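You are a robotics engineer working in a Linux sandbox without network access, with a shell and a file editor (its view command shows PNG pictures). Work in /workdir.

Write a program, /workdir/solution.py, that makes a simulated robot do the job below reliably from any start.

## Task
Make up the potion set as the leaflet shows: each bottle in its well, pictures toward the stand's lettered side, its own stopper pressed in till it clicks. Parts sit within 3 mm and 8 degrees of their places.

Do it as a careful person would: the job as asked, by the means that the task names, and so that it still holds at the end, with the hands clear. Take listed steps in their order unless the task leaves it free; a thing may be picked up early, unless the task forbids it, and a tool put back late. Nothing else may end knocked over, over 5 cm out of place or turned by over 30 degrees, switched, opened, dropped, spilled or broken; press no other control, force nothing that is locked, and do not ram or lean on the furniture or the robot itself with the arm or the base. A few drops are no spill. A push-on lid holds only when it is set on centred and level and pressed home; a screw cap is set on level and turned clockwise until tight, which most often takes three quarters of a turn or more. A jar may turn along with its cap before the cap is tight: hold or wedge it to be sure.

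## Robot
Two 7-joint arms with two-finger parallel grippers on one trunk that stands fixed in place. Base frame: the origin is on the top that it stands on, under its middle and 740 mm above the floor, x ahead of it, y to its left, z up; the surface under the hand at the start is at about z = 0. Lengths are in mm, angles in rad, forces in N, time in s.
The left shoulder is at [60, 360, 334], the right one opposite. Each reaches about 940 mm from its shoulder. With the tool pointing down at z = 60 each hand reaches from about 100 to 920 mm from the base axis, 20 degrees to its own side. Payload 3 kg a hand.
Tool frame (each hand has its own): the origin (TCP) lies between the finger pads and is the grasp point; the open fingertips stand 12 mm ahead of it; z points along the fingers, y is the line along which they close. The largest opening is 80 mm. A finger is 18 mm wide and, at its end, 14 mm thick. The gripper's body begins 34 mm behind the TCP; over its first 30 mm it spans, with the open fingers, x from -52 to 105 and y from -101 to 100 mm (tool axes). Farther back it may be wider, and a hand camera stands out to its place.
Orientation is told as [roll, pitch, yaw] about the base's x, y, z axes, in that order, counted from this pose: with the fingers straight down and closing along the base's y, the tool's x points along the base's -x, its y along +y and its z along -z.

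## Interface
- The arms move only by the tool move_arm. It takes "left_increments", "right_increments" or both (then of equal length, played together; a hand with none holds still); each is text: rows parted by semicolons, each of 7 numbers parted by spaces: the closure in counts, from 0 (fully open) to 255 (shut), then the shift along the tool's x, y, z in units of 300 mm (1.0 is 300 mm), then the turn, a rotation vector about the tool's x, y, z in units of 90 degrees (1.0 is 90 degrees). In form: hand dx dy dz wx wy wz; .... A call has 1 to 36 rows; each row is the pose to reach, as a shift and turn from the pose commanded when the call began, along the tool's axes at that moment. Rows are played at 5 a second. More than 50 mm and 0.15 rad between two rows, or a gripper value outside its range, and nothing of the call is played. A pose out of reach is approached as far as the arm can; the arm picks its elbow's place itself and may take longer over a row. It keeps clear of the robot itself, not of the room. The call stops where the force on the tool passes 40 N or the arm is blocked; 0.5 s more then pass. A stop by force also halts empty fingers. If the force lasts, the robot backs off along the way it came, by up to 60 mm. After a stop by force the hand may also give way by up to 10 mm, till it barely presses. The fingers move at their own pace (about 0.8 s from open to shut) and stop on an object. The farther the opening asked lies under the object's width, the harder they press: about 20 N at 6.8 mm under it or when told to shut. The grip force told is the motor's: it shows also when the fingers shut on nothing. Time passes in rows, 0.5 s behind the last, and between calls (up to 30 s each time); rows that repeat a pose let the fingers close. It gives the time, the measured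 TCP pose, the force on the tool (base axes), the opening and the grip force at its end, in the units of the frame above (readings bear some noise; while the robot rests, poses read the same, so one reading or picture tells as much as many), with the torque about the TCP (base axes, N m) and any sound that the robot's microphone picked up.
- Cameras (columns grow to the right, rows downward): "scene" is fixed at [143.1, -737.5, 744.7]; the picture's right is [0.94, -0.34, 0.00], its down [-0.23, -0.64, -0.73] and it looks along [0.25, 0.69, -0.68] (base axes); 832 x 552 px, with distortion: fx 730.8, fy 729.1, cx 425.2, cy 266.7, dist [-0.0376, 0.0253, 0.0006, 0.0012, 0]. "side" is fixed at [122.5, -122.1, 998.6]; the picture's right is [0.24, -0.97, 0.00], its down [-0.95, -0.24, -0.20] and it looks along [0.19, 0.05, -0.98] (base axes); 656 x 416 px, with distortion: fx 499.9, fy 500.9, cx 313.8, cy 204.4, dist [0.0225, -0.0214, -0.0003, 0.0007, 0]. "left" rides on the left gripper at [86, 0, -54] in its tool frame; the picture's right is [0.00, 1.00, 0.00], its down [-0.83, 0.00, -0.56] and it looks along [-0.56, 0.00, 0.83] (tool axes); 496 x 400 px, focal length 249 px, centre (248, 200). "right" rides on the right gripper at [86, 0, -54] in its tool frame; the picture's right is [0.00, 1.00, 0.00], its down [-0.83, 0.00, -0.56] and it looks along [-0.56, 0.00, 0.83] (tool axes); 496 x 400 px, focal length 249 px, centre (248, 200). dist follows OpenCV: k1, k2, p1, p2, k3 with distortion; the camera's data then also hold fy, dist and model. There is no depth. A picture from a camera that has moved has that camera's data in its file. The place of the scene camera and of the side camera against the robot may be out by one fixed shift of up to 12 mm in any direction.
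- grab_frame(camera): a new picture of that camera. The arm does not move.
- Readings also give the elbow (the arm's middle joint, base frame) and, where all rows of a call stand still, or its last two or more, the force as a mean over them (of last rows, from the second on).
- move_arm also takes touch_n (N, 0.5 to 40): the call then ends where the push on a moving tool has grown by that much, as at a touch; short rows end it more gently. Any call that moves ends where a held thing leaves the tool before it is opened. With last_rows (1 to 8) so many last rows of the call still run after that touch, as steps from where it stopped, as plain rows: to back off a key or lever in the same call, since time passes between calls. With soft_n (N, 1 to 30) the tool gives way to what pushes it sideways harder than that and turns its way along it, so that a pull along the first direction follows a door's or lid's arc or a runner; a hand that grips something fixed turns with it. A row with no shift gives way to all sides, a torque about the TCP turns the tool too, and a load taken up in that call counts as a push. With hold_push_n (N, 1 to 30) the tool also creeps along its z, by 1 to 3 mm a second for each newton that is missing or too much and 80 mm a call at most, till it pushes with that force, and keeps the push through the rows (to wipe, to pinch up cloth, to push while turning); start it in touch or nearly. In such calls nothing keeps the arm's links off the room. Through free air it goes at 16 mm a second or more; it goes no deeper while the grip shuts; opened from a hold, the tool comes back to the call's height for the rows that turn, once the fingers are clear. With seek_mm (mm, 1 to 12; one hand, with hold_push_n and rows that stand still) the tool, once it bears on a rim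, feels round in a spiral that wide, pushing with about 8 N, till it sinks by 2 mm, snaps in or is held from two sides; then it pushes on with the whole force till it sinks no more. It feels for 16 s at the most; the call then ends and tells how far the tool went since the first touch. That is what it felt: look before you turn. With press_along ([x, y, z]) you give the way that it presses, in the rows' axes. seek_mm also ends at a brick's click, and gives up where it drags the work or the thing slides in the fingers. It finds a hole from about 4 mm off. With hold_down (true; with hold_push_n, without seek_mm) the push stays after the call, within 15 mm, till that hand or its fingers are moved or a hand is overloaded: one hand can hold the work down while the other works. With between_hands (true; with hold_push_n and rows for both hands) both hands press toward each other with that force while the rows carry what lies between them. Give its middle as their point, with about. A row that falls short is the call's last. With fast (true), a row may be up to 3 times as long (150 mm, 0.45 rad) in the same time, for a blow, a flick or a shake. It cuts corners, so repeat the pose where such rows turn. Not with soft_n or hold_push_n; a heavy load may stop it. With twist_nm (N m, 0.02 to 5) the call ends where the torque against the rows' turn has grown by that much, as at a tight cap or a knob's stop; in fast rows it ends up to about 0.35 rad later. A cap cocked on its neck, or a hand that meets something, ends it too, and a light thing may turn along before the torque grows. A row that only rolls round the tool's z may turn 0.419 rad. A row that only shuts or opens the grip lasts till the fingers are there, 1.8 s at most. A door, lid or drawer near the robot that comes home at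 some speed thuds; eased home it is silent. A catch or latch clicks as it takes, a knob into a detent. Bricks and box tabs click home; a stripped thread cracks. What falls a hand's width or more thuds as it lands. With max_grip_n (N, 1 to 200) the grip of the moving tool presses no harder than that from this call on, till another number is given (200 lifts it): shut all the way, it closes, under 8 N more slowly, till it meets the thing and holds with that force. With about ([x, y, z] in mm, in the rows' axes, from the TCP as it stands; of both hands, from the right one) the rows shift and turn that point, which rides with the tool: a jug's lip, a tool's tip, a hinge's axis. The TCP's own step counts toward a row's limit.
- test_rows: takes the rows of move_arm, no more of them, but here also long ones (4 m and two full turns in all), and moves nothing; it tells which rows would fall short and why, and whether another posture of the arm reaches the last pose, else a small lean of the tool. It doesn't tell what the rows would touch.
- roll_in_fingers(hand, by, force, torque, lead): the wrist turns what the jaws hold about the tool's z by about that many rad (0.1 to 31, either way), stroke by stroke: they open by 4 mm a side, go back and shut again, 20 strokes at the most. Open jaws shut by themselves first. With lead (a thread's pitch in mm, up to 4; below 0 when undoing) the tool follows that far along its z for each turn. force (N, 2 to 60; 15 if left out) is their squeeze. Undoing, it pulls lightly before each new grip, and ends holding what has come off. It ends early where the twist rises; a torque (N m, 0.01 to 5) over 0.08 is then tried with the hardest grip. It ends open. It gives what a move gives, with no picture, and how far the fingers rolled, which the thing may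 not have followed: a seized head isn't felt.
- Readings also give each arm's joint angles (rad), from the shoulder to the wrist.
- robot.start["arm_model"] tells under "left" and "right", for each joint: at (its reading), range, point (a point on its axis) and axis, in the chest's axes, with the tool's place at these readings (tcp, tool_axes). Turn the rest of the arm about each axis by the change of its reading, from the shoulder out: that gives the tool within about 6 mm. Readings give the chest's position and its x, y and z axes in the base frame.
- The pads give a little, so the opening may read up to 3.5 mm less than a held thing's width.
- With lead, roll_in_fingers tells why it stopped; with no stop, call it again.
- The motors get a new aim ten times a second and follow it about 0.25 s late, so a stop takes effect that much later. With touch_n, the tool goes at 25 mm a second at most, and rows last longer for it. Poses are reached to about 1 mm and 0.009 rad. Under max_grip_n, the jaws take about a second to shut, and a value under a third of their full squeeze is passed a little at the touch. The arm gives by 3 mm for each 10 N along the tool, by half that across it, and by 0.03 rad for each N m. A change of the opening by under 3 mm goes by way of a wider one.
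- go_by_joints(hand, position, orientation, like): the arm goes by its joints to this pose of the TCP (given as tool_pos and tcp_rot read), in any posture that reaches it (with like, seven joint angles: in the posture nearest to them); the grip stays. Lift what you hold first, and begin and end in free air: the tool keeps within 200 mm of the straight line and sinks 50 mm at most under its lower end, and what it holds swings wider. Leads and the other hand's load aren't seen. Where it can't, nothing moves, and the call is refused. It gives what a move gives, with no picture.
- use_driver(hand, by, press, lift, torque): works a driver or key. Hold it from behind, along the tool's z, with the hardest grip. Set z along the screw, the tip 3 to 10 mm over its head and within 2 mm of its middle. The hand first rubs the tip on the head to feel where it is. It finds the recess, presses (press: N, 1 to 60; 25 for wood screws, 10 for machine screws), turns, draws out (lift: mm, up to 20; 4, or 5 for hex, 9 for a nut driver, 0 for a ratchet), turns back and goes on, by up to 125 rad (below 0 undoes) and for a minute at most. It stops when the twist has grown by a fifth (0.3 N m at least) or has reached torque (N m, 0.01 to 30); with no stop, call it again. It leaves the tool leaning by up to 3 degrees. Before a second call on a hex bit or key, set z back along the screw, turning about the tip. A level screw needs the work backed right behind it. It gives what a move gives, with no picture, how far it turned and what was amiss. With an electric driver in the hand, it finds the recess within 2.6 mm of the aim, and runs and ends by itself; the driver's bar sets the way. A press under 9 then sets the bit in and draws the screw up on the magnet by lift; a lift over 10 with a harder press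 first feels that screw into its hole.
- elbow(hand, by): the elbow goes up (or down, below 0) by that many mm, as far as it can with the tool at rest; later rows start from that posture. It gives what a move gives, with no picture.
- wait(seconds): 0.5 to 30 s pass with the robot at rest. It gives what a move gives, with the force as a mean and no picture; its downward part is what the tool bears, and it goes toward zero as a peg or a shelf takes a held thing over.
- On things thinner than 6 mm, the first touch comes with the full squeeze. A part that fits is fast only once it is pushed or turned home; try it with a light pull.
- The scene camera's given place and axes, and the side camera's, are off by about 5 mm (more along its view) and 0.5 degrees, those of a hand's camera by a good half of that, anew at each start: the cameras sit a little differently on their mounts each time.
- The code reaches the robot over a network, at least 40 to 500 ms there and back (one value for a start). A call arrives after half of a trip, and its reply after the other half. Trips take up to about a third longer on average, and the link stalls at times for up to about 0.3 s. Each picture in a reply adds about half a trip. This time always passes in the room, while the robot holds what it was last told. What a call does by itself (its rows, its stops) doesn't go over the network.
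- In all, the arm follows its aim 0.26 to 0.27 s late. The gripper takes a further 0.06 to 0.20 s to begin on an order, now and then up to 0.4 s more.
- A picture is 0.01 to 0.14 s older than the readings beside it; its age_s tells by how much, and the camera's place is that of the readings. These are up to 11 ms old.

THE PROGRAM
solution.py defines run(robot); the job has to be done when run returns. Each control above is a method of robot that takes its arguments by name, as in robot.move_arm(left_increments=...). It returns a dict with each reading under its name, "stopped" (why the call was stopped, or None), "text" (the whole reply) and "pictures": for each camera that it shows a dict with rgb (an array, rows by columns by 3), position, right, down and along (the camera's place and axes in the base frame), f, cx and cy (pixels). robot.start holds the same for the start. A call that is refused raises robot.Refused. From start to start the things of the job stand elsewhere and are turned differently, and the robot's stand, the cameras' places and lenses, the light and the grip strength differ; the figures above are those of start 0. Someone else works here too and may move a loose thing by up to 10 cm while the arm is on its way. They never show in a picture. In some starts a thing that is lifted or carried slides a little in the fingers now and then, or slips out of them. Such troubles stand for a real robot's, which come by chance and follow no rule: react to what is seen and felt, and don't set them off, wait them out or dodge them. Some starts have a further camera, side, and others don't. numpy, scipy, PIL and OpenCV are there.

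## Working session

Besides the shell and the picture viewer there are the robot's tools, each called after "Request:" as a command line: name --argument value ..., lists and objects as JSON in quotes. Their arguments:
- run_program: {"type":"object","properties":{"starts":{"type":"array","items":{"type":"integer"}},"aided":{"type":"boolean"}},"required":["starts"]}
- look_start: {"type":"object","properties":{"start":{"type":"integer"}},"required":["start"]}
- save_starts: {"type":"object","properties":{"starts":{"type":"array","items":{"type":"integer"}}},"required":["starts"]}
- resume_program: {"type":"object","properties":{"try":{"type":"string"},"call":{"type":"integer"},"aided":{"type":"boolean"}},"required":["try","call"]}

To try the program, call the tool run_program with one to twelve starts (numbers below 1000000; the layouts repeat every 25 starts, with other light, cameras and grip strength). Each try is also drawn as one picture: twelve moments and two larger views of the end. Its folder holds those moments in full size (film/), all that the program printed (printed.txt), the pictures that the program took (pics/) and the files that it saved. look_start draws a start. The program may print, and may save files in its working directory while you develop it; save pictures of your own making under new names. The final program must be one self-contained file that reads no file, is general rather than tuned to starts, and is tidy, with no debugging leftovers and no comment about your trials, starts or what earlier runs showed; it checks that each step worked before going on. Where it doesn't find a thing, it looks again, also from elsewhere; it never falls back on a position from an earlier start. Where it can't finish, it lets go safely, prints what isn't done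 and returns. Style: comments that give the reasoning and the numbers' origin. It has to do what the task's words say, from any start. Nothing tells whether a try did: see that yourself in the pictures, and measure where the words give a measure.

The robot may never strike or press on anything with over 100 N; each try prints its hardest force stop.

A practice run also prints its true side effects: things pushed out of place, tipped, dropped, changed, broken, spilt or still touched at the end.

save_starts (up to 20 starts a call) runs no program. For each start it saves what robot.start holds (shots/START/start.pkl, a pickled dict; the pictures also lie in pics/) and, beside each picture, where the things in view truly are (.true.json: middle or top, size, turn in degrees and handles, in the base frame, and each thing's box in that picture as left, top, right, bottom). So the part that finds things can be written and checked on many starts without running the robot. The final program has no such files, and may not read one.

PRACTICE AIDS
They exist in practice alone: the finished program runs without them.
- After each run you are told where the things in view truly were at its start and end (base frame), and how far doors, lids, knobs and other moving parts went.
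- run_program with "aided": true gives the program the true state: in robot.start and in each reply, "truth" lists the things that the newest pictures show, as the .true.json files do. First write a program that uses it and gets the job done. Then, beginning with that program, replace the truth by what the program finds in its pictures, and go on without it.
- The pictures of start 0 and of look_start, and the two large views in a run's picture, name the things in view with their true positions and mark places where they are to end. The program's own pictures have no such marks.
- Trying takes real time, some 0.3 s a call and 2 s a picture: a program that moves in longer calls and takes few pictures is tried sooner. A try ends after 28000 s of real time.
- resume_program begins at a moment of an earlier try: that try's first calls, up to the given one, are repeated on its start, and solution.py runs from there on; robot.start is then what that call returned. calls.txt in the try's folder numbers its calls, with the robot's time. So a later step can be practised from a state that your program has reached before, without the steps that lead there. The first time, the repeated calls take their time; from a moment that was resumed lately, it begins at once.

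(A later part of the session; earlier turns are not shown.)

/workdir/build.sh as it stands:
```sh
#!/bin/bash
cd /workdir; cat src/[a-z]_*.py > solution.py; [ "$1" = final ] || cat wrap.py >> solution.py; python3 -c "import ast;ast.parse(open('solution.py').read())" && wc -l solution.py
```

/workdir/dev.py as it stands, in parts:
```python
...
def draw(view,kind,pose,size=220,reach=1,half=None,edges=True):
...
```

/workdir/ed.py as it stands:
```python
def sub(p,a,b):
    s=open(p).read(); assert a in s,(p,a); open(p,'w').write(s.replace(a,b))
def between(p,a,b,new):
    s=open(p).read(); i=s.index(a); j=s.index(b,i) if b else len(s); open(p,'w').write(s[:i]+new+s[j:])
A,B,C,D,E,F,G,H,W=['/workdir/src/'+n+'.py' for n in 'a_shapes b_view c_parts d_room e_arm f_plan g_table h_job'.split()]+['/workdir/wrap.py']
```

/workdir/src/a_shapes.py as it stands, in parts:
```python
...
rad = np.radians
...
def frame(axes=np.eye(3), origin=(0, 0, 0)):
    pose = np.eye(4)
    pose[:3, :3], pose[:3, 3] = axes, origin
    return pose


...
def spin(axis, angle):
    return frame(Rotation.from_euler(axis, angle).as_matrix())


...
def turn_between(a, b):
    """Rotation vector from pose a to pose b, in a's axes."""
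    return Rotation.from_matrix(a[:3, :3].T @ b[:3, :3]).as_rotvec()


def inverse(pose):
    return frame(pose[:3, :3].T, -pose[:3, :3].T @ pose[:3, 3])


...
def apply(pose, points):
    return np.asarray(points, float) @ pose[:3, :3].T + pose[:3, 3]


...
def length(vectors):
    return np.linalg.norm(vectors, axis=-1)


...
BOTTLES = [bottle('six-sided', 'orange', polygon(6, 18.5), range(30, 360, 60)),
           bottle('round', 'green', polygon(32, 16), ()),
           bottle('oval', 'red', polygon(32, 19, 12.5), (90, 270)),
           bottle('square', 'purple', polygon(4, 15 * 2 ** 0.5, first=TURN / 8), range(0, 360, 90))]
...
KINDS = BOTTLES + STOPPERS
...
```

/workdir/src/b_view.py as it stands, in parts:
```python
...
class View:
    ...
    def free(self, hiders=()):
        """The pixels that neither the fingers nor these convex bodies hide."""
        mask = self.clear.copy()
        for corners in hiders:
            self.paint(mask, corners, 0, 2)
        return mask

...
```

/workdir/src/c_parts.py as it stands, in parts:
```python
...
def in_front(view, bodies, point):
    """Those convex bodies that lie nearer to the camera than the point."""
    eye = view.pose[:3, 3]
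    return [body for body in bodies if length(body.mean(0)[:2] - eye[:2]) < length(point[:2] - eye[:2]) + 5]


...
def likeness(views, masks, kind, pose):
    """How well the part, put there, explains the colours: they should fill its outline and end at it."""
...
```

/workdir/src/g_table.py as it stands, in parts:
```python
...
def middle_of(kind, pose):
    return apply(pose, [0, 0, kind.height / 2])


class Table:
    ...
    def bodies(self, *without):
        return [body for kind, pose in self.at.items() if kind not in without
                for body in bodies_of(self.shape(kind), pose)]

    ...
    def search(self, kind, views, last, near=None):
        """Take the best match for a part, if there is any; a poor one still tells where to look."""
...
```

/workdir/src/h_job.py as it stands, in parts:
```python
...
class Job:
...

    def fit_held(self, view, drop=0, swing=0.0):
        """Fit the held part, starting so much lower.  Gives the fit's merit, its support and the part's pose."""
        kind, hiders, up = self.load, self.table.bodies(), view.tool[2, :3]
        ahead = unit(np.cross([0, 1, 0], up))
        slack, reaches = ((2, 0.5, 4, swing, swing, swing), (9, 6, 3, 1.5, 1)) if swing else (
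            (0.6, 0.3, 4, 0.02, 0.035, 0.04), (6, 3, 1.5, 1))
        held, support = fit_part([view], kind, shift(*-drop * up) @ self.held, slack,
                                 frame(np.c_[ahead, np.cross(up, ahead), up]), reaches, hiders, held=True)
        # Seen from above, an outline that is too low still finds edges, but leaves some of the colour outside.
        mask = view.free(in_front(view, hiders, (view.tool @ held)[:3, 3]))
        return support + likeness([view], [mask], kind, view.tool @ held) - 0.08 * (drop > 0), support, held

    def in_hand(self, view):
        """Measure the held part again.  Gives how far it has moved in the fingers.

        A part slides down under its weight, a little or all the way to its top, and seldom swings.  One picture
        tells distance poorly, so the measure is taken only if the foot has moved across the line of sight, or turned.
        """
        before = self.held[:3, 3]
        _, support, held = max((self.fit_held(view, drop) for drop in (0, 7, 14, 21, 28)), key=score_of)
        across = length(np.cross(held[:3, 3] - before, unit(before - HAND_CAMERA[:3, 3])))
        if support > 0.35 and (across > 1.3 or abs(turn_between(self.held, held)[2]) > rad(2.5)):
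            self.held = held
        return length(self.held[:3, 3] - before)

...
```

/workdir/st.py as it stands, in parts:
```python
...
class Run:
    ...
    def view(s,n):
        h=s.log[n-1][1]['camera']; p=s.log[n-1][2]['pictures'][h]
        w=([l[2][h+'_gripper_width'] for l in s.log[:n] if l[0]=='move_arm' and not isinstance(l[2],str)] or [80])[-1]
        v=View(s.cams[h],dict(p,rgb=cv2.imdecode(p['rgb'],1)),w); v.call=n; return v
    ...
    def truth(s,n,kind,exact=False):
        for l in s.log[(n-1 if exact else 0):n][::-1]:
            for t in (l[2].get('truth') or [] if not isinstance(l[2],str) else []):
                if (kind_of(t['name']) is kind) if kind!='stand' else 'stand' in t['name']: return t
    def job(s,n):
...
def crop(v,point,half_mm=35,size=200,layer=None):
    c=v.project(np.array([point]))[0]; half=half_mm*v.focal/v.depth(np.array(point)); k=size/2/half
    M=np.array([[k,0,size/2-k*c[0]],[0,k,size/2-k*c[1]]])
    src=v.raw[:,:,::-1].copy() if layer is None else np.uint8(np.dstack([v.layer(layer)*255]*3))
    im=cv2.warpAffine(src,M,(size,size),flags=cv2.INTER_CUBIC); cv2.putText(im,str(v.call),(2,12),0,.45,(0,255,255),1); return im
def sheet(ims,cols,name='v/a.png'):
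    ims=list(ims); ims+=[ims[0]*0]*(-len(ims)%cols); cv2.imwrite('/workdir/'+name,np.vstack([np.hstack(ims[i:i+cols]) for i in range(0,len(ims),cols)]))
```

```bash
cd /workdir; cat > t97.py <<'E'
exec(open('st.py').read())
r=Run('041_start7021'); k=BOTTLES[2]; ims=[]
for n in (165,169,171):
    v=r.view(n); job=r.job(n); job.table.at.pop(k,None); job.load=k
    job.held=frame((inverse(r.view(169).tool)@spin('z',rad(-111.7)))[:3,:3],[-8.55,0,43.72])
    for drop in (0,7,14,21,28):
        m,s,h=job.fit_held(v,drop); print(n,drop,'merit %.2f sup %.2f like %.2f'%(m,s,m-s+.08*(drop>0)),h[:3,3])
        if drop in (0,14): ims.append(draw(v,k,v.tool@h,300,half=130))
    ims.append(crop(v,apply(v.tool@job.held,[0,0,35]),55,300,'red')[::-1,::-1]); ims.append(np.uint8(255*(crop(v,apply(v.tool@job.held,[0,0,35]),55,300)[::-1,::-1]/255)**.5))
sheet(ims,4)
E
python3 t97.py; sed -n 1,135p src/b_view.py
```

```text
165 0 merit 1.67 sup 0.89 like 0.78 [-8.44 -0.16 44.09]
165 7 merit 1.00 sup 0.60 like 0.48 [-11.07  -0.46  47.2 ]
165 14 merit 0.93 sup 0.57 like 0.45 [-14.84  -0.84  53.22]
165 21 merit 0.83 sup 0.43 like 0.49 [-14.72  -0.92  56.29]
165 28 merit 0.67 sup 0.33 like 0.42 [-13.25  -0.04  68.25]
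169 0 merit 0.67 sup 0.24 like 0.43 [-12.24  -0.24  48.45]
169 7 merit 0.85 sup 0.47 like 0.46 [-15.47  -1.04  52.33]
169 14 merit 0.89 sup 0.50 like 0.47 [-16.05  -1.15  53.26]
169 21 merit 1.03 sup 0.63 like 0.49 [-18.65  -0.86  56.27]
169 28 merit 0.50 sup 0.19 like 0.39 [-18.07  -1.28  67.9 ]
171 0 merit 1.11 sup 0.54 like 0.58 [-10.33  -0.53  46.3 ]
171 7 merit 0.75 sup 0.38 like 0.45 [-12.54  -1.    49.48]
171 14 merit 0.87 sup 0.46 like 0.49 [-13.88  -1.41  54.83]
171 21 merit 1.02 sup 0.60 like 0.50 [-13.71  -0.88  58.32]
171 28 merit 0.80 sup 0.47 like 0.41 [-17.44  -1.38  70.1 ]


# ------------------------------------------------------------------ pictures

# The hand camera in the tool frame, as its pictures' data give it.
HAND_CAMERA = frame(np.array([[0, -0.8268, -0.5625], [1, 0, 0], [0, -0.5625, 0.8268]]), (86.3, 0, -53.8))

# Hue (degrees), its spread and the least saturation of each material, once the
# table is balanced to grey.  Gloss and shade change the saturation, hardly the hue.
HUES = {'orange': (22, 8, 0.52), 'red': (0, 12, 0.38), 'green': (108, 28, 0.3), 'purple': (268, 28, 0.2),
        'cyan': (175, 22, 0.29), 'cork': (31, 8, 0.46), 'stem': (70, 45, 0.4), 'gold': (38, 12, 0.25),
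        'wood': (35, 9, 0.26), 'blue': (195, 18, 0.12)}


def ramp(value, zero, one):
    return np.clip((value - zero) / (one - zero), 0, 1)


def hue_step(a, b):
    return (b - a + 180) % 360 - 180


@dataclass
class Camera:
    """What is learnt about one hand camera: how it sits on its mount, and its colour cast."""
    mount: np.ndarray = field(default_factory=frame)
    grey: np.ndarray = field(default_factory=lambda: np.full(3, 170.0))
    calibrated: bool = False


class View:
    """One picture of a hand camera."""

    def __init__(self, camera, picture, opening):
        self.camera = camera
        self.raw = np.asarray(picture['rgb'])
        self.focal = picture['f']
        self.centre = np.array([picture['cx'], picture['cy']]) - 0.5  # as an array index
        axes = Rotation.from_matrix(np.array([picture['right'], picture['down'], picture['along']]).T)
        self.given = frame(axes.as_matrix(), picture['position'])
        self.tool = self.given @ inverse(HAND_CAMERA)
        self.clear = np.ones(self.raw.shape[:2], np.uint8)
        self.clear[:2] = self.clear[-14:] = self.clear[:, :2] = self.clear[:, -2:] = 0
        for side in (-1, 1):
            finger = [(x * half, side * (opening / 2 + y), z) for x in (-1, 1)
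                      for half, thick, z in ((9, 14, 12), (9, 15, -6), (11, 27, -22), (11, 27, -45))
                      for y in (0, thick)]
            self.paint(self.clear, apply(self.tool, finger), 0, 3 if camera.calibrated else 9)
        for corners in BRACKET:
            self.paint(self.clear, corners, 0, 3)

    @property
    def pose(self):
        return self.given @ self.camera.mount

    def depth(self, points):
        pose = self.pose
        return (points - pose[:3, 3]) @ pose[:3, 2]

    def project(self, points):
        pose = self.pose
        local = (points - pose[:3, 3]) @ pose[:3, :3]
        return local[..., :2] / np.maximum(local[..., 2:], 1) * self.focal + self.centre

    def shows(self, points, nearest):
        """Whether the picture has some of a body, all of which is at least so far ahead."""
        pixels = self.project(points)
        return self.depth(points).min() > nearest and np.all((pixels.max(0) > 0) & (pixels.min(0) < 2 * self.centre))

    def rays(self, pixels):
        local = np.c_[(pixels - self.centre) / self.focal, np.ones(len(pixels))]
        return unit(local) @ self.pose[:3, :3].T

    def paint(self, image, points, value, grow=0):
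        """Fill the convex outline of these points, grown by so many pixels."""
        if self.depth(points).min() > 5:
            hull = cv2.convexHull(np.round(self.project(points).clip(-2000, 2000) * 8).astype(np.int32))
            cv2.fillConvexPoly(image, hull, value, shift=3)
            if grow:
                cv2.polylines(image, [hull], True, value, 2 * grow, shift=3)

    def free(self, hiders=()):
        """The pixels that neither the fingers nor these convex bodies hide."""
        mask = self.clear.copy()
        for corners in hiders:
            self.paint(mask, corners, 0, 2)
        return mask

    @lru_cache(maxsize=90)  # a search needs five layers of each of up to 16 pictures, at 1 MB a layer
    def layer(self, name):
        """The balanced picture ('rgb', 'light', 'hue'), or how well each pixel fits a material (0 to 1)."""
        if name == 'rgb':
            return cv2.GaussianBlur(self.raw / self.camera.grey, (0, 0), 0.6).astype(np.float32)
        rgb = self.layer('rgb')
        hue, purity, top = cv2.split(cv2.cvtColor(rgb, cv2.COLOR_RGB2HSV))
        light, saturation = sum(cv2.split(rgb)) / 3, purity * top / (top + 0.03)
        if name in ('light', 'hue'):
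            return light if name == 'light' else hue
        if name in ('white', 'pale', 'whitish'):
            return self.whiteness(name, light, saturation).astype(np.float32)
        if name == 'line':  # thin, golden and lighter than both its sides
            ridge = cv2.morphologyEx(light, cv2.MORPH_TOPHAT, np.ones((7, 7), np.uint8)) / (light + 0.15)
            return cv2.dilate(ramp(ridge, 0.05, 0.3) * self.layer('gold'), np.ones((3, 3), np.uint8))
        own, spread, least = HUES[name.split()[-1]]
        least *= 0.6 if name.startswith('tint') else 1
        off = np.abs(hue_step(own, hue))
        return ramp(off, 1.35 * spread, 0.85 * spread) * ramp(saturation, 0.8 * least, 1.2 * least)

    def whiteness(self, name, light, saturation):
        """Pale has no colour, and white is also lighter than what lies round it; on a bright mat it is only whitish."""
        channels = np.array(cv2.split(self.raw))
        # What burns out in the picture has no colour cast to take off.
        saturation = np.minimum(saturation, np.where(channels.max(0) > 225, np.ptp(channels, axis=0) / 255, 1))
        around = cv2.medianBlur(np.uint8(np.clip(light * 150, 0, 255)), 41) / 150
        share = {'pale': 0, 'whitish': 0.4, 'white': 1}[name]
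        return ramp(saturation, 0.2, 0.12) * (share * ramp(light / (around + 0.02), 1.0, 1.15)
                                              + (1 - share) * ramp(light, 0.25, 0.4))


def sample(image, pixels):
    """The image's values at these places (any shape), and 0 outside it."""
    flat = pixels.reshape(-1, 2).clip(-9, 9999).astype(np.float32)
    rows = np.resize(flat, (len(flat) // 1000 + 1, 1000, 2)) if len(flat) else np.zeros((1, 1, 2), np.float32)
    values = cv2.remap(image.astype(np.float32, copy=False), rows, None, cv2.INTER_LINEAR)
    return values.reshape((-1,) + image.shape[2:])[:len(flat)].reshape(pixels.shape[:-1] + image.shape[2:])


def vote(views, name, points, masks=None):
    """For each point, the mean fit to a material over the views that show its place, and their number."""
    total, seen = np.zeros(len(points)), np.zeros(len(points))
    for view, mask in zip(views, masks or [view.clear for view in views]):
        pixels = view.project(points)
        shown = sample(mask, pixels) > 0.5
        total += shown * sample(view.layer(name), pixels)
        seen += shown
```

View /workdir/v/a.png

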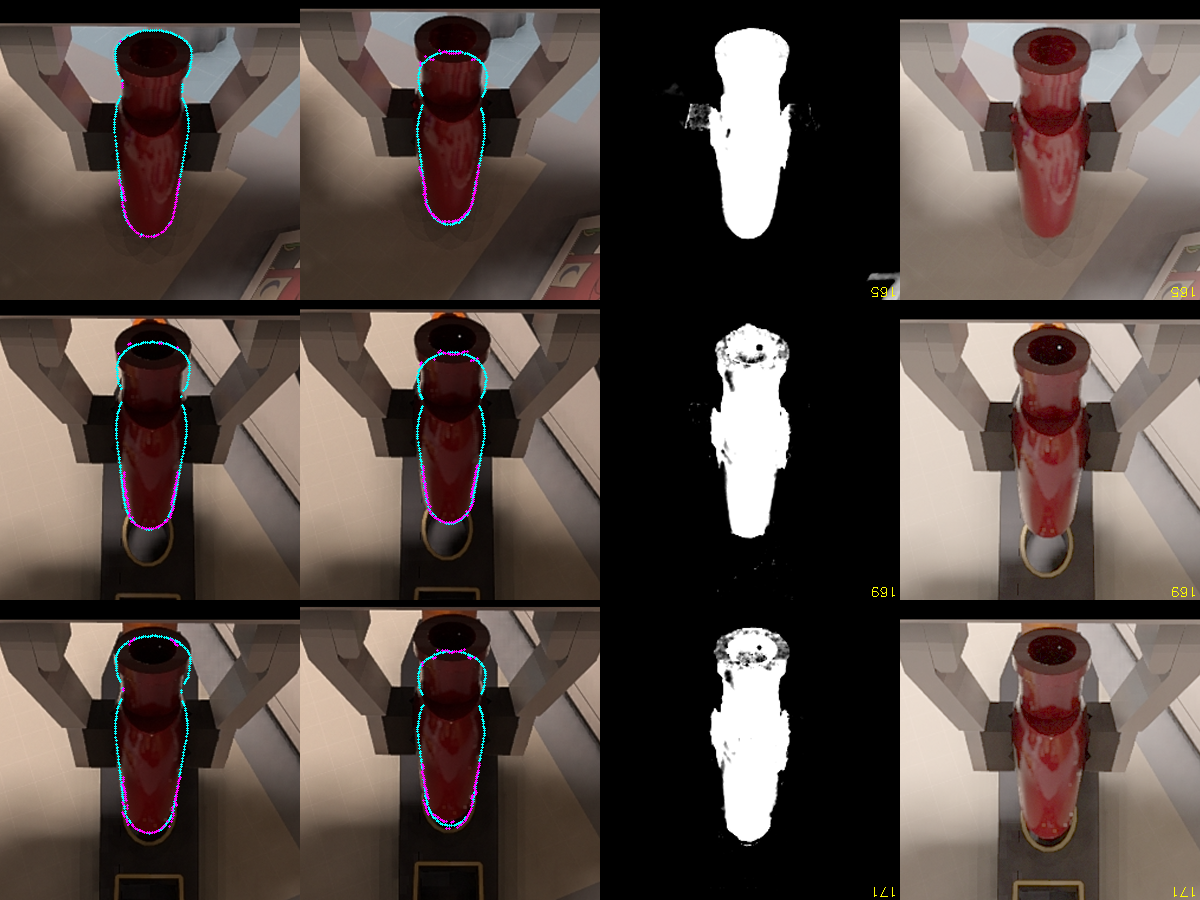

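```bash
cd /workdir; cat > t98.py <<'E'
exec(open('st.py').read())
K={k.name:k for k in KINDS}
for d in sorted(glob.glob('runs/0[234]*/log.pkl')):
    name=d.split('/')[1]
    if not os.path.exists(f'runs/{name}/trace.txt') or not os.path.exists(f'runs/{name}/states.pkl'): continue
    lines=open(f'runs/{name}/trace.txt').read().split('\n')
    if not any('in_hand' in l and 'TRUE' in l and not l.endswith('moved 0.0') for l in lines): continue
    r=Run(name); prev=None
    for l in lines:
        m=re.match(r'\[(\d+)\] (.*)',l)
        if not m: continue
        n,t=int(m[1]),m[2]
        if t.startswith('approach'): k=K[' '.join(t.split()[1:3])]; yaw=float(re.search(r'yaw (\S+)',t)[1]); up=float(re.search(r'tilt (\S+)',t)[1])<1; prev=None
        if t.startswith('>> back_off'): up=False
        if t.startswith('in_hand') and 'moved' in t:
            pos=np.array(re.search(r'\[(.*?)\]',t)[1].split(),float)
            if prev is not None and up and not t.endswith('moved 0.0') and 'TRUE' in t:
                v=r.view(n); job=r.job(n); job.table.at.pop(k,None); job.load=k
                old=job.held=frame((inverse(v.tool)@spin('z',rad(yaw)))[:3,:3],prev)
                mv=job.in_hand(v); true=np.array(r.truth(n,k)['centre'])
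                mask=v.free(in_front(v,job.table.bodies(),(v.tool@old)[:3,3]))
                L=[likeness([v],[mask],k,v.tool@h) for h in (old,job.held)]; Er=[length(middle_of(k,v.tool@h)-true) for h in (old,job.held)]
                if mv>0: print(name[:3],name[9:],n,k.name,'moved %.1f like %.2f>%.2f (%+.2f) err %.1f>%.1f'%(mv,*L,L[1]-L[0],*Er),'WORSE' if Er[1]>Er[0]+.5 else '')
            prev=pos
E
timeout 560 python3 t98.py
```

```text
024 112 91 six-sided bottle moved 5.4 like 0.29>0.67 (+0.39) err 5.6>0.8 
024 112 205 square bottle moved 17.2 like 0.15>0.54 (+0.39) err 15.9>1.4 
024 113 232 oval bottle moved 3.8 like 0.47>0.66 (+0.19) err 2.7>2.2 
024 114 93 six-sided bottle moved 4.7 like 0.34>0.46 (+0.13) err 2.9>2.3 
024 114 171 oval bottle moved 2.8 like 0.38>0.36 (-0.02) err 20.6>20.1 
024 114 173 oval bottle moved 1.7 like 0.37>0.36 (-0.01) err 20.6>20.7 
024 114 249 oval bottle moved 1.8 like 0.57>0.69 (+0.12) err 3.0>1.3 
024 115 187 square bottle moved 3.6 like 0.68>0.68 (+0.00) err 0.7>1.3 WORSE
025 111 203 oval bottle moved 5.4 like 0.64>0.75 (+0.12) err 4.1>1.7 
025 111 205 oval bottle moved 2.9 like 0.75>0.77 (+0.02) err 1.1>2.0 WORSE
025 124 101 six-sided bottle moved 3.0 like 0.45>0.63 (+0.18) err 2.4>0.7 
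025 124 163 oval bottle moved 5.0 like 0.47>0.68 (+0.21) err 3.4>1.8 
025 124 258 toadstool stopper moved 3.5 like 0.37>0.44 (+0.06) err 1.5>0.9 
025 125 103 six-sided bottle moved 2.9 like 0.36>0.56 (+0.20) err 2.5>0.5 
027 201 271 oval bottle moved 4.2 like 0.49>0.67 (+0.18) err 3.0>1.9 
027 201 305 square bottle moved 26.8 like 0.07>0.67 (+0.60) err 24.6>4.8 
027 202 221 square bottle moved 1.8 like 0.72>0.69 (-0.02) err 1.1>1.4 
027 209 151 round bottle moved 2.8 like 0.44>0.56 (+0.11) err 2.6>1.1 
028 201 127 six-sided bottle moved 4.6 like 0.35>0.67 (+0.31) err 5.2>0.9 
028 201 234 round bottle moved 4.3 like 0.58>0.76 (+0.18) err 3.2>1.2 
028 201 418 toadstool stopper moved 4.5 like 0.14>0.38 (+0.24) err 4.1>0.8 
028 203 141 round bottle moved 2.2 like 0.69>0.75 (+0.05) err 1.0>0.5 
030 1004 169 oval bottle moved 1.7 like 0.42>0.57 (+0.14) err 1.6>1.2 
030 1004 209 square bottle moved 2.5 like 0.66>0.69 (+0.03) err 1.0>1.7 WORSE
030 1008 99 six-sided bottle moved 2.8 like 0.34>0.51 (+0.17) err 3.2>0.8 
030 1008 125 round bottle moved 2.5 like 0.56>0.65 (+0.09) err 2.7>1.2 
030 1008 227 oval bottle moved 3.7 like 0.60>0.71 (+0.12) err 3.8>1.8 
030 1008 229 oval bottle moved 3.2 like 0.71>0.69 (-0.02) err 1.4>1.5 
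030 1008 231 oval bottle moved 5.6 like 0.67>0.69 (+0.03) err 1.6>2.9 WORSE
030 1008 460 pumpkin stopper moved 3.1 like 0.67>0.66 (-0.01) err 4.7>2.9 
030 1012 129 round bottle moved 5.1 like 0.52>0.74 (+0.22) err 3.2>2.4 
030 1013 99 six-sided bottle moved 3.2 like 0.49>0.60 (+0.12) err 2.8>0.9 
031 2001 330 round bottle moved 2.8 like 0.54>0.75 (+0.21) err 2.9>0.6 
031 2002 181 oval bottle moved 2.5 like 0.72>0.73 (+0.01) err 0.2>0.7 
031 2017 163 oval bottle moved 6.9 like 0.41>0.47 (+0.06) err 3.3>6.8 WORSE
031 2018 224 six-sided bottle moved 5.2 like 0.25>0.54 (+0.30) err 4.8>1.0 
031 2018 254 round bottle moved 2.8 like 0.53>0.68 (+0.14) err 3.4>0.8 
031 2021 463 eyeball stopper moved 1.9 like 0.36>0.48 (+0.12) err 1.9>0.9 
032 3000 205 square bottle moved 4.0 like 0.71>0.65 (-0.06) err 0.5>3.5 WORSE
032 3006 105 six-sided bottle moved 5.8 like 0.32>0.66 (+0.33) err 6.1>1.4 
032 3006 275 eyeball stopper moved 1.4 like 0.58>0.60 (+0.02) err 1.7>1.2 
032 3018 246 round bottle moved 4.9 like 0.42>0.65 (+0.23) err 4.4>0.9 
032 3018 276 oval bottle moved 9.6 like 0.40>0.67 (+0.28) err 9.7>0.9 
032 3019 111 six-sided bottle moved 2.4 like 0.51>0.62 (+0.10) err 1.2>2.3 WORSE
032 3022 110 six-sided bottle moved 2.1 like 0.52>0.68 (+0.15) err 2.1>0.6 
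032 3022 142 round bottle moved 3.7 like 0.66>0.75 (+0.10) err 4.0>0.5 
033 4006 244 toadstool stopper moved 2.3 like 0.29>0.38 (+0.09) err 2.5>0.9 
033 4008 159 oval bottle moved 1.6 like 0.72>0.70 (-0.02) err 1.0>1.3 
033 4008 185 square bottle moved 2.1 like 0.59>0.59 (-0.00) err 1.2>2.2 WORSE
033 4008 187 square bottle moved 1.6 like 0.58>0.60 (+0.02) err 1.8>1.0 
033 4008 189 square bottle moved 2.8 like 0.62>0.60 (-0.02) err 1.0>2.3 WORSE
033 4008 427 toadstool stopper moved 3.3 like 0.17>0.34 (+0.17) err 2.7>0.6 
034 4012 175 oval bottle moved 2.9 like 0.76>0.75 (-0.00) err 0.9>0.3 
034 4012 177 oval bottle moved 2.8 like 0.73>0.75 (+0.02) err 0.4>1.0 WORSE
034 4016 175 oval bottle moved 6.9 like 0.61>0.57 (-0.04) err 1.0>6.3 WORSE
034 4016 177 oval bottle moved 5.4 like 0.63>0.60 (-0.03) err 6.0>0.9 
034 4016 266 toadstool stopper moved 3.2 like 0.23>0.39 (+0.16) err 3.4>1.3 
034 4017 207 square bottle moved 5.8 like 0.37>0.63 (+0.26) err 5.3>1.1 
034 4021 133 round bottle moved 3.8 like 0.54>0.72 (+0.18) err 3.9>0.9 
034 4021 169 oval bottle moved 4.2 like 0.58>0.75 (+0.17) err 3.8>0.4 
034 4021 205 square bottle moved 3.2 like 0.71>0.70 (-0.01) err 1.5>3.9 WORSE
034 4022 107 six-sided bottle moved 12.8 like 0.27>0.67 (+0.41) err 13.0>0.9 
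034 4022 254 toadstool stopper moved 1.6 like 0.39>0.43 (+0.04) err 1.3>0.8 
041 6008 185 square bottle moved 3.6 like 0.60>0.59 (-0.00) err 0.8>2.8 WORSE
041 6008 187 square bottle moved 3.2 like 0.58>0.61 (+0.03) err 2.1>0.5 
041 7021 169 oval bottle moved 16.1 like 0.70>0.49 (-0.21) err 0.5>15.3 WORSE
041 7021 171 oval bottle moved 12.7 like 0.45>0.44 (-0.01) err 14.8>27.3 WORSE
041 7021 173 oval bottle moved 4.3 like 0.44>0.42 (-0.02) err 27.3>28.6 WORSE
```

```bash
cd /workdir; python3 - <<'E'
exec(open('ed.py').read())
sub(H,'''    def fit_held(self, view, drop=0, swing=0.0):''','''    def held_likeness(self, view, held):
        pose = view.tool @ held
        return likeness([view], [view.free(in_front(view, self.table.bodies(), pose[:3, 3]))], self.load, pose)

    def fit_held(self, view, drop=0, swing=0.0):''')
sub(H,'''        mask = view.free(in_front(view, hiders, (view.tool @ held)[:3, 3]))
        return support + likeness([view], [mask], kind, view.tool @ held) - 0.08 * (drop > 0), support, held
''','''        return support + self.held_likeness(view, held) - 0.08 * (drop > 0), support, held
''')
sub(H,'''        if support > 0.35 and (across > 1.3 or abs(turn_between(self.held, held)[2]) > rad(2.5)):
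''','''        moved = across > 1.3 or abs(turn_between(self.held, held)[2]) > rad(2.5)
        # Gloss on its sides makes a part look narrower, as if it hung lower; but then the colours fit no better.
        if moved and support > 0.35 and self.held_likeness(view, held) > self.held_likeness(view, self.held) + 0.035:
''')
E
timeout 560 python3 t98.py > v/t98.txt; wc -l v/t98.txt; grep WORSE v/t98.txt; sed -n '/def held_likeness/,/---- placing/p' src/h_job.py; sed -n '/def relays/,/def prices/p' src/g_zchoose.py
```

```text
42 v/t98.txt
031 2017 163 oval bottle moved 6.9 like 0.41>0.47 (+0.06) err 3.3>6.8 WORSE
032 3019 111 six-sided bottle moved 2.4 like 0.51>0.62 (+0.10) err 1.2>2.3 WORSE
    def held_likeness(self, view, held):
        pose = view.tool @ held
        return likeness([view], [view.free(in_front(view, self.table.bodies(), pose[:3, 3]))], self.load, pose)

    def fit_held(self, view, drop=0, swing=0.0):
        """Fit the held part, starting so much lower.  Gives the fit's merit, its support and the part's pose."""
        kind, hiders, up = self.load, self.table.bodies(), view.tool[2, :3]
        ahead = unit(np.cross([0, 1, 0], up))
        slack, reaches = ((2, 0.5, 4, swing, swing, swing), (9, 6, 3, 1.5, 1)) if swing else (
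            (0.6, 0.3, 4, 0.02, 0.035, 0.04), (6, 3, 1.5, 1))
        held, support = fit_part([view], kind, shift(*-drop * up) @ self.held, slack,
                                 frame(np.c_[ahead, np.cross(up, ahead), up]), reaches, hiders, held=True)
        # Seen from above, an outline that is too low still finds edges, but leaves some of the colour outside.
        return support + self.held_likeness(view, held) - 0.08 * (drop > 0), support, held

    def in_hand(self, view):
        """Measure the held part again.  Gives how far it has moved in the fingers.

        A part slides down under its weight, a little or all the way to its top, and seldom swings.  One picture
        tells distance poorly, so the measure is taken only if the foot has moved across the line of sight, or turned.
        """
        before = self.held[:3, 3]
        _, support, held = max((self.fit_held(view, drop) for drop in (0, 7, 14, 21, 28)), key=score_of)
        across = length(np.cross(held[:3, 3] - before, unit(before - HAND_CAMERA[:3, 3])))
        moved = across > 1.3 or abs(turn_between(self.held, held)[2]) > rad(2.5)
        # Gloss on its sides makes a part look narrower, as if it hung lower; but then the colours fit no better.
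        if moved and support > 0.35 and self.held_likeness(view, held) > self.held_likeness(view, self.held) + 0.035:
            self.held = held
        return length(self.held[:3, 3] - before)

    def has_swung(self, view):
        """Whether the held part is clearly askew, as a round head can get.  It would jam in its neck or well."""
        merit, _, held = self.fit_held(view, swing=0.3)
        # With more freedom a fit always gets a little better, so it has to be better by a good third.
        return merit > 1.3 * self.fit_held(view)[0] + 0.1 and held[:3, 2] @ self.held[:3, 2] < np.cos(rad(8))

    # ---- placing
    def relays(self, spot, goals):
        """Moves to a free spot, where the part stands or lies on its side, each with the cost of going on.

        So near the table the hand can pitch through some 60 degrees only.  A stopper
        that stands on its head is laid over that far, and sinks onto its cork by itself.
        """
        kind, pose, grasps = self.kind, self.pose, grasps_of(self.kind)
        tilt = 0 if tilt_of(pose) < 0.5 else max(kind.rests[0], tilt_of(pose) - rad(60))
        rolls = YAWS[::2] if tilt_of(pose) > rad(170) else [np.arctan2(pose[2, 1], -pose[2, 0]) if tilt else 0]
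        rests, onward = [], {}
        for yaw in YAWS:
            settled = resting(kind, min(tilt, kind.rests[0]), yaw, rolls[0], spot)
            cost = min([move.cost for move in self.moves(settled, goals[::1 + len(goals) // 13], grasps)] + [40])
            for roll in rolls:
                rests.append(resting(kind, tilt, yaw, roll, spot))
                onward[id(rests[-1])] = cost
        return [replace(move, cost=move.cost + 3 + onward[id(move.goal)])
                for move in self.moves(pose, rests, grasps + (skew_grasps(kind, pose) if tilt else []))]

    def prices(self, moves, at_work, failures):
```

```bash
cd /workdir; python3 - <<'E'
exec(open('ed.py').read())
Z='/workdir/src/g_zchoose.py'
sub(Z,'''        So near the table the hand can pitch through some 60 degrees only.  A stopper
        that stands on its head is laid over that far, and sinks onto its cork by itself.
''','''        So near the table the hand can pitch through some 60 degrees only.  A stopper that
        stands on its head is laid over that far, to any side, and sinks onto its cork by itself.
''')
E
ls runs/037_start6008; awk '{printf "%s:%d%s ", $1,$2,substr($4,1,2)}' runs/037_start6008/calls.txt | sed 's/[0-9]*:[0-9]*te //g' | cut -c400-2200
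```

```text
calls.txt
film.png
printed.txt
solution.py
91:142mo 92:142gr 93:144mo 94:145mo 95:145gr 98:152mo 99:152gr 100:155mo 101:156gr 102:157mo 103:157gr 104:159mo 105:163mo 106:164mo 107:166mo 108:166gr 111:180mo 112:180gr 113:181mo 114:182gr 115:184mo 116:185gr 117:187mo 118:187gr 119:189mo 120:190mo 121:190gr 124:197mo 125:197gr 126:200mo 127:200gr 128:202mo 129:202gr 130:203mo 131:207mo 132:209mo 133:211mo 134:211gr 137:217mo 138:217gr 141:230mo 142:230gr 143:231mo 144:231gr 145:234mo 146:234gr 147:236mo 148:237gr 149:238mo 150:239mo 151:240gr 154:249mo 155:249gr 156:252mo 157:252gr 158:254mo 159:254gr 160:255mo 161:259mo 162:261mo 163:263mo 164:263gr 167:269mo 168:270gr 171:280mo 172:280gr 173:282mo 174:282gr 175:285mo 176:285gr 177:287mo 178:287gr 179:288mo 180:290mo 181:290gr 184:297mo 185:297gr 186:299mo 187:299gr 188:301mo 189:301gr 190:303mo 191:304mo 192:321mo 193:323mo 194:324mo 195:325gr 196:326mo 197:326gr 200:334mo 201:334gr 202:336mo 203:337mo 204:339mo 205:341mo 206:342mo 209:346mo 210:347gr 213:350mo 214:350gr 217:353mo 218:354gr 221:357mo 222:357gr 225:360mo 226:360gr 229:364mo 230:366go 231:368go 232:371go 235:374mo 236:374gr 239:378mo 240:378gr 243:381mo 244:381gr 247:384mo 248:384gr 251:388mo 252:388gr 255:423mo 256:423gr 257:425mo 258:425gr 259:428mo 260:428gr 261:430mo 262:430gr 263:431mo 264:433mo 265:433gr 268:438mo 269:438gr 270:441mo 271:443mo 272:444mo 273:446mo 276:450mo 277:450gr 280:456mo 281:456gr 284:466mo 285:466gr 288:477mo 289:477gr 290:479mo 291:479gr 292:482mo 293:482gr 294:484mo 295:484gr 296:485mo 297:487mo 298:487gr 301:494mo 302:494gr 303:497mo 304:498gr 305:499mo 306:499gr 307:500mo 308:504mo 309:506mo 310:507mo 311:508gr 314:513mo 315:515go 316:517go 317:520go 320:525mo 321:525gr 324:537mo 325:537gr 326:539mo 327:539gr 328:542mo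 329:542gr 330:544mo 331:544gr 332:545mo 333:547m
```

View /workdir/runs/037_start6008/film.png

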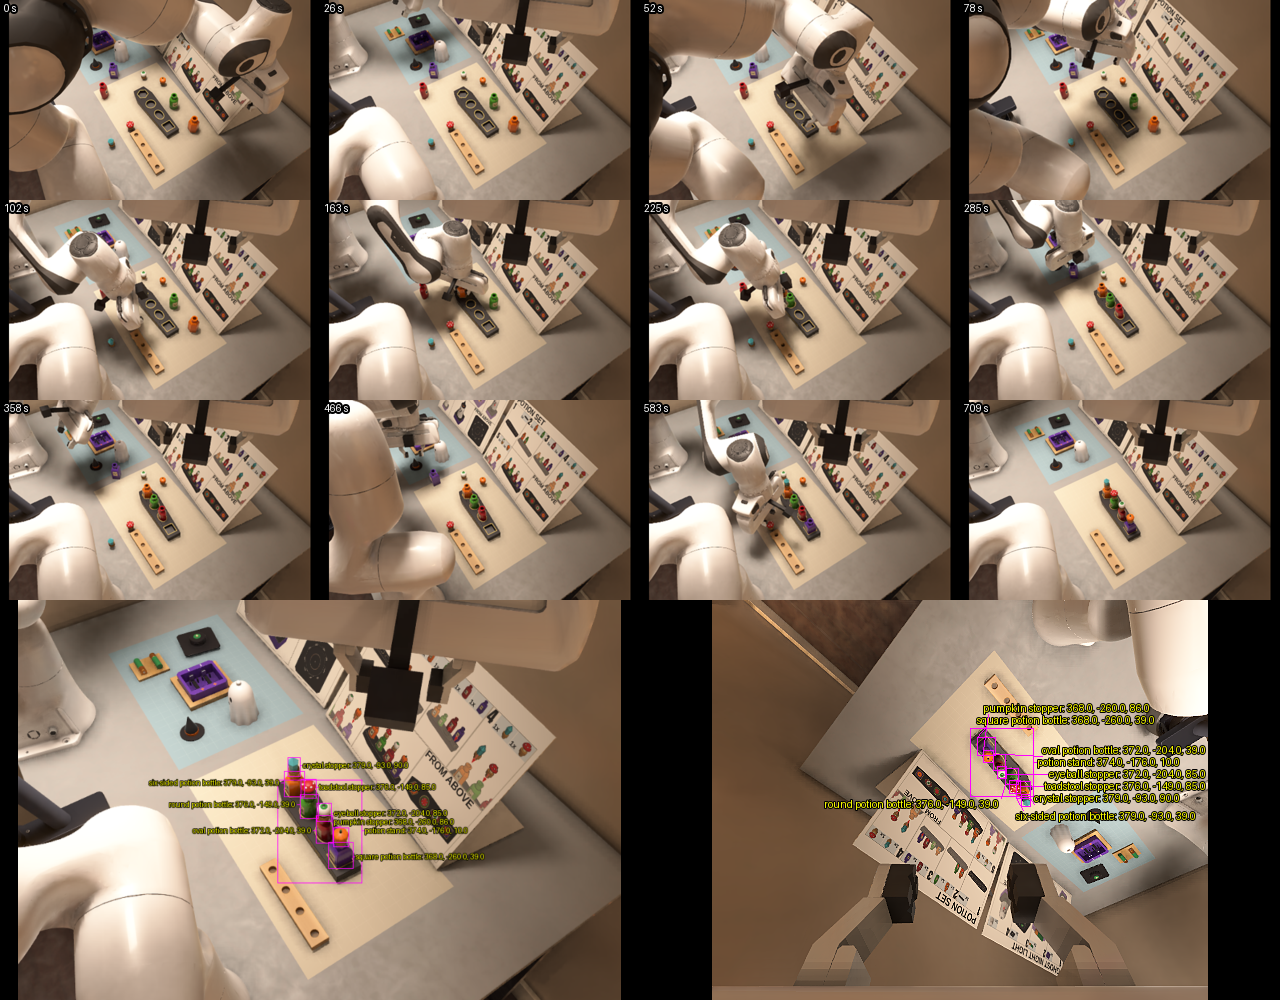

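```bash
cd /workdir; ./build.sh final; awk 'length>120' solution.py | wc -l; cp solution.py final_v3.py; md5sum solution.py
```

```text
2196 solution.py
0
84c75467b4b65f8b8b7689209ea139e9  solution.py
```

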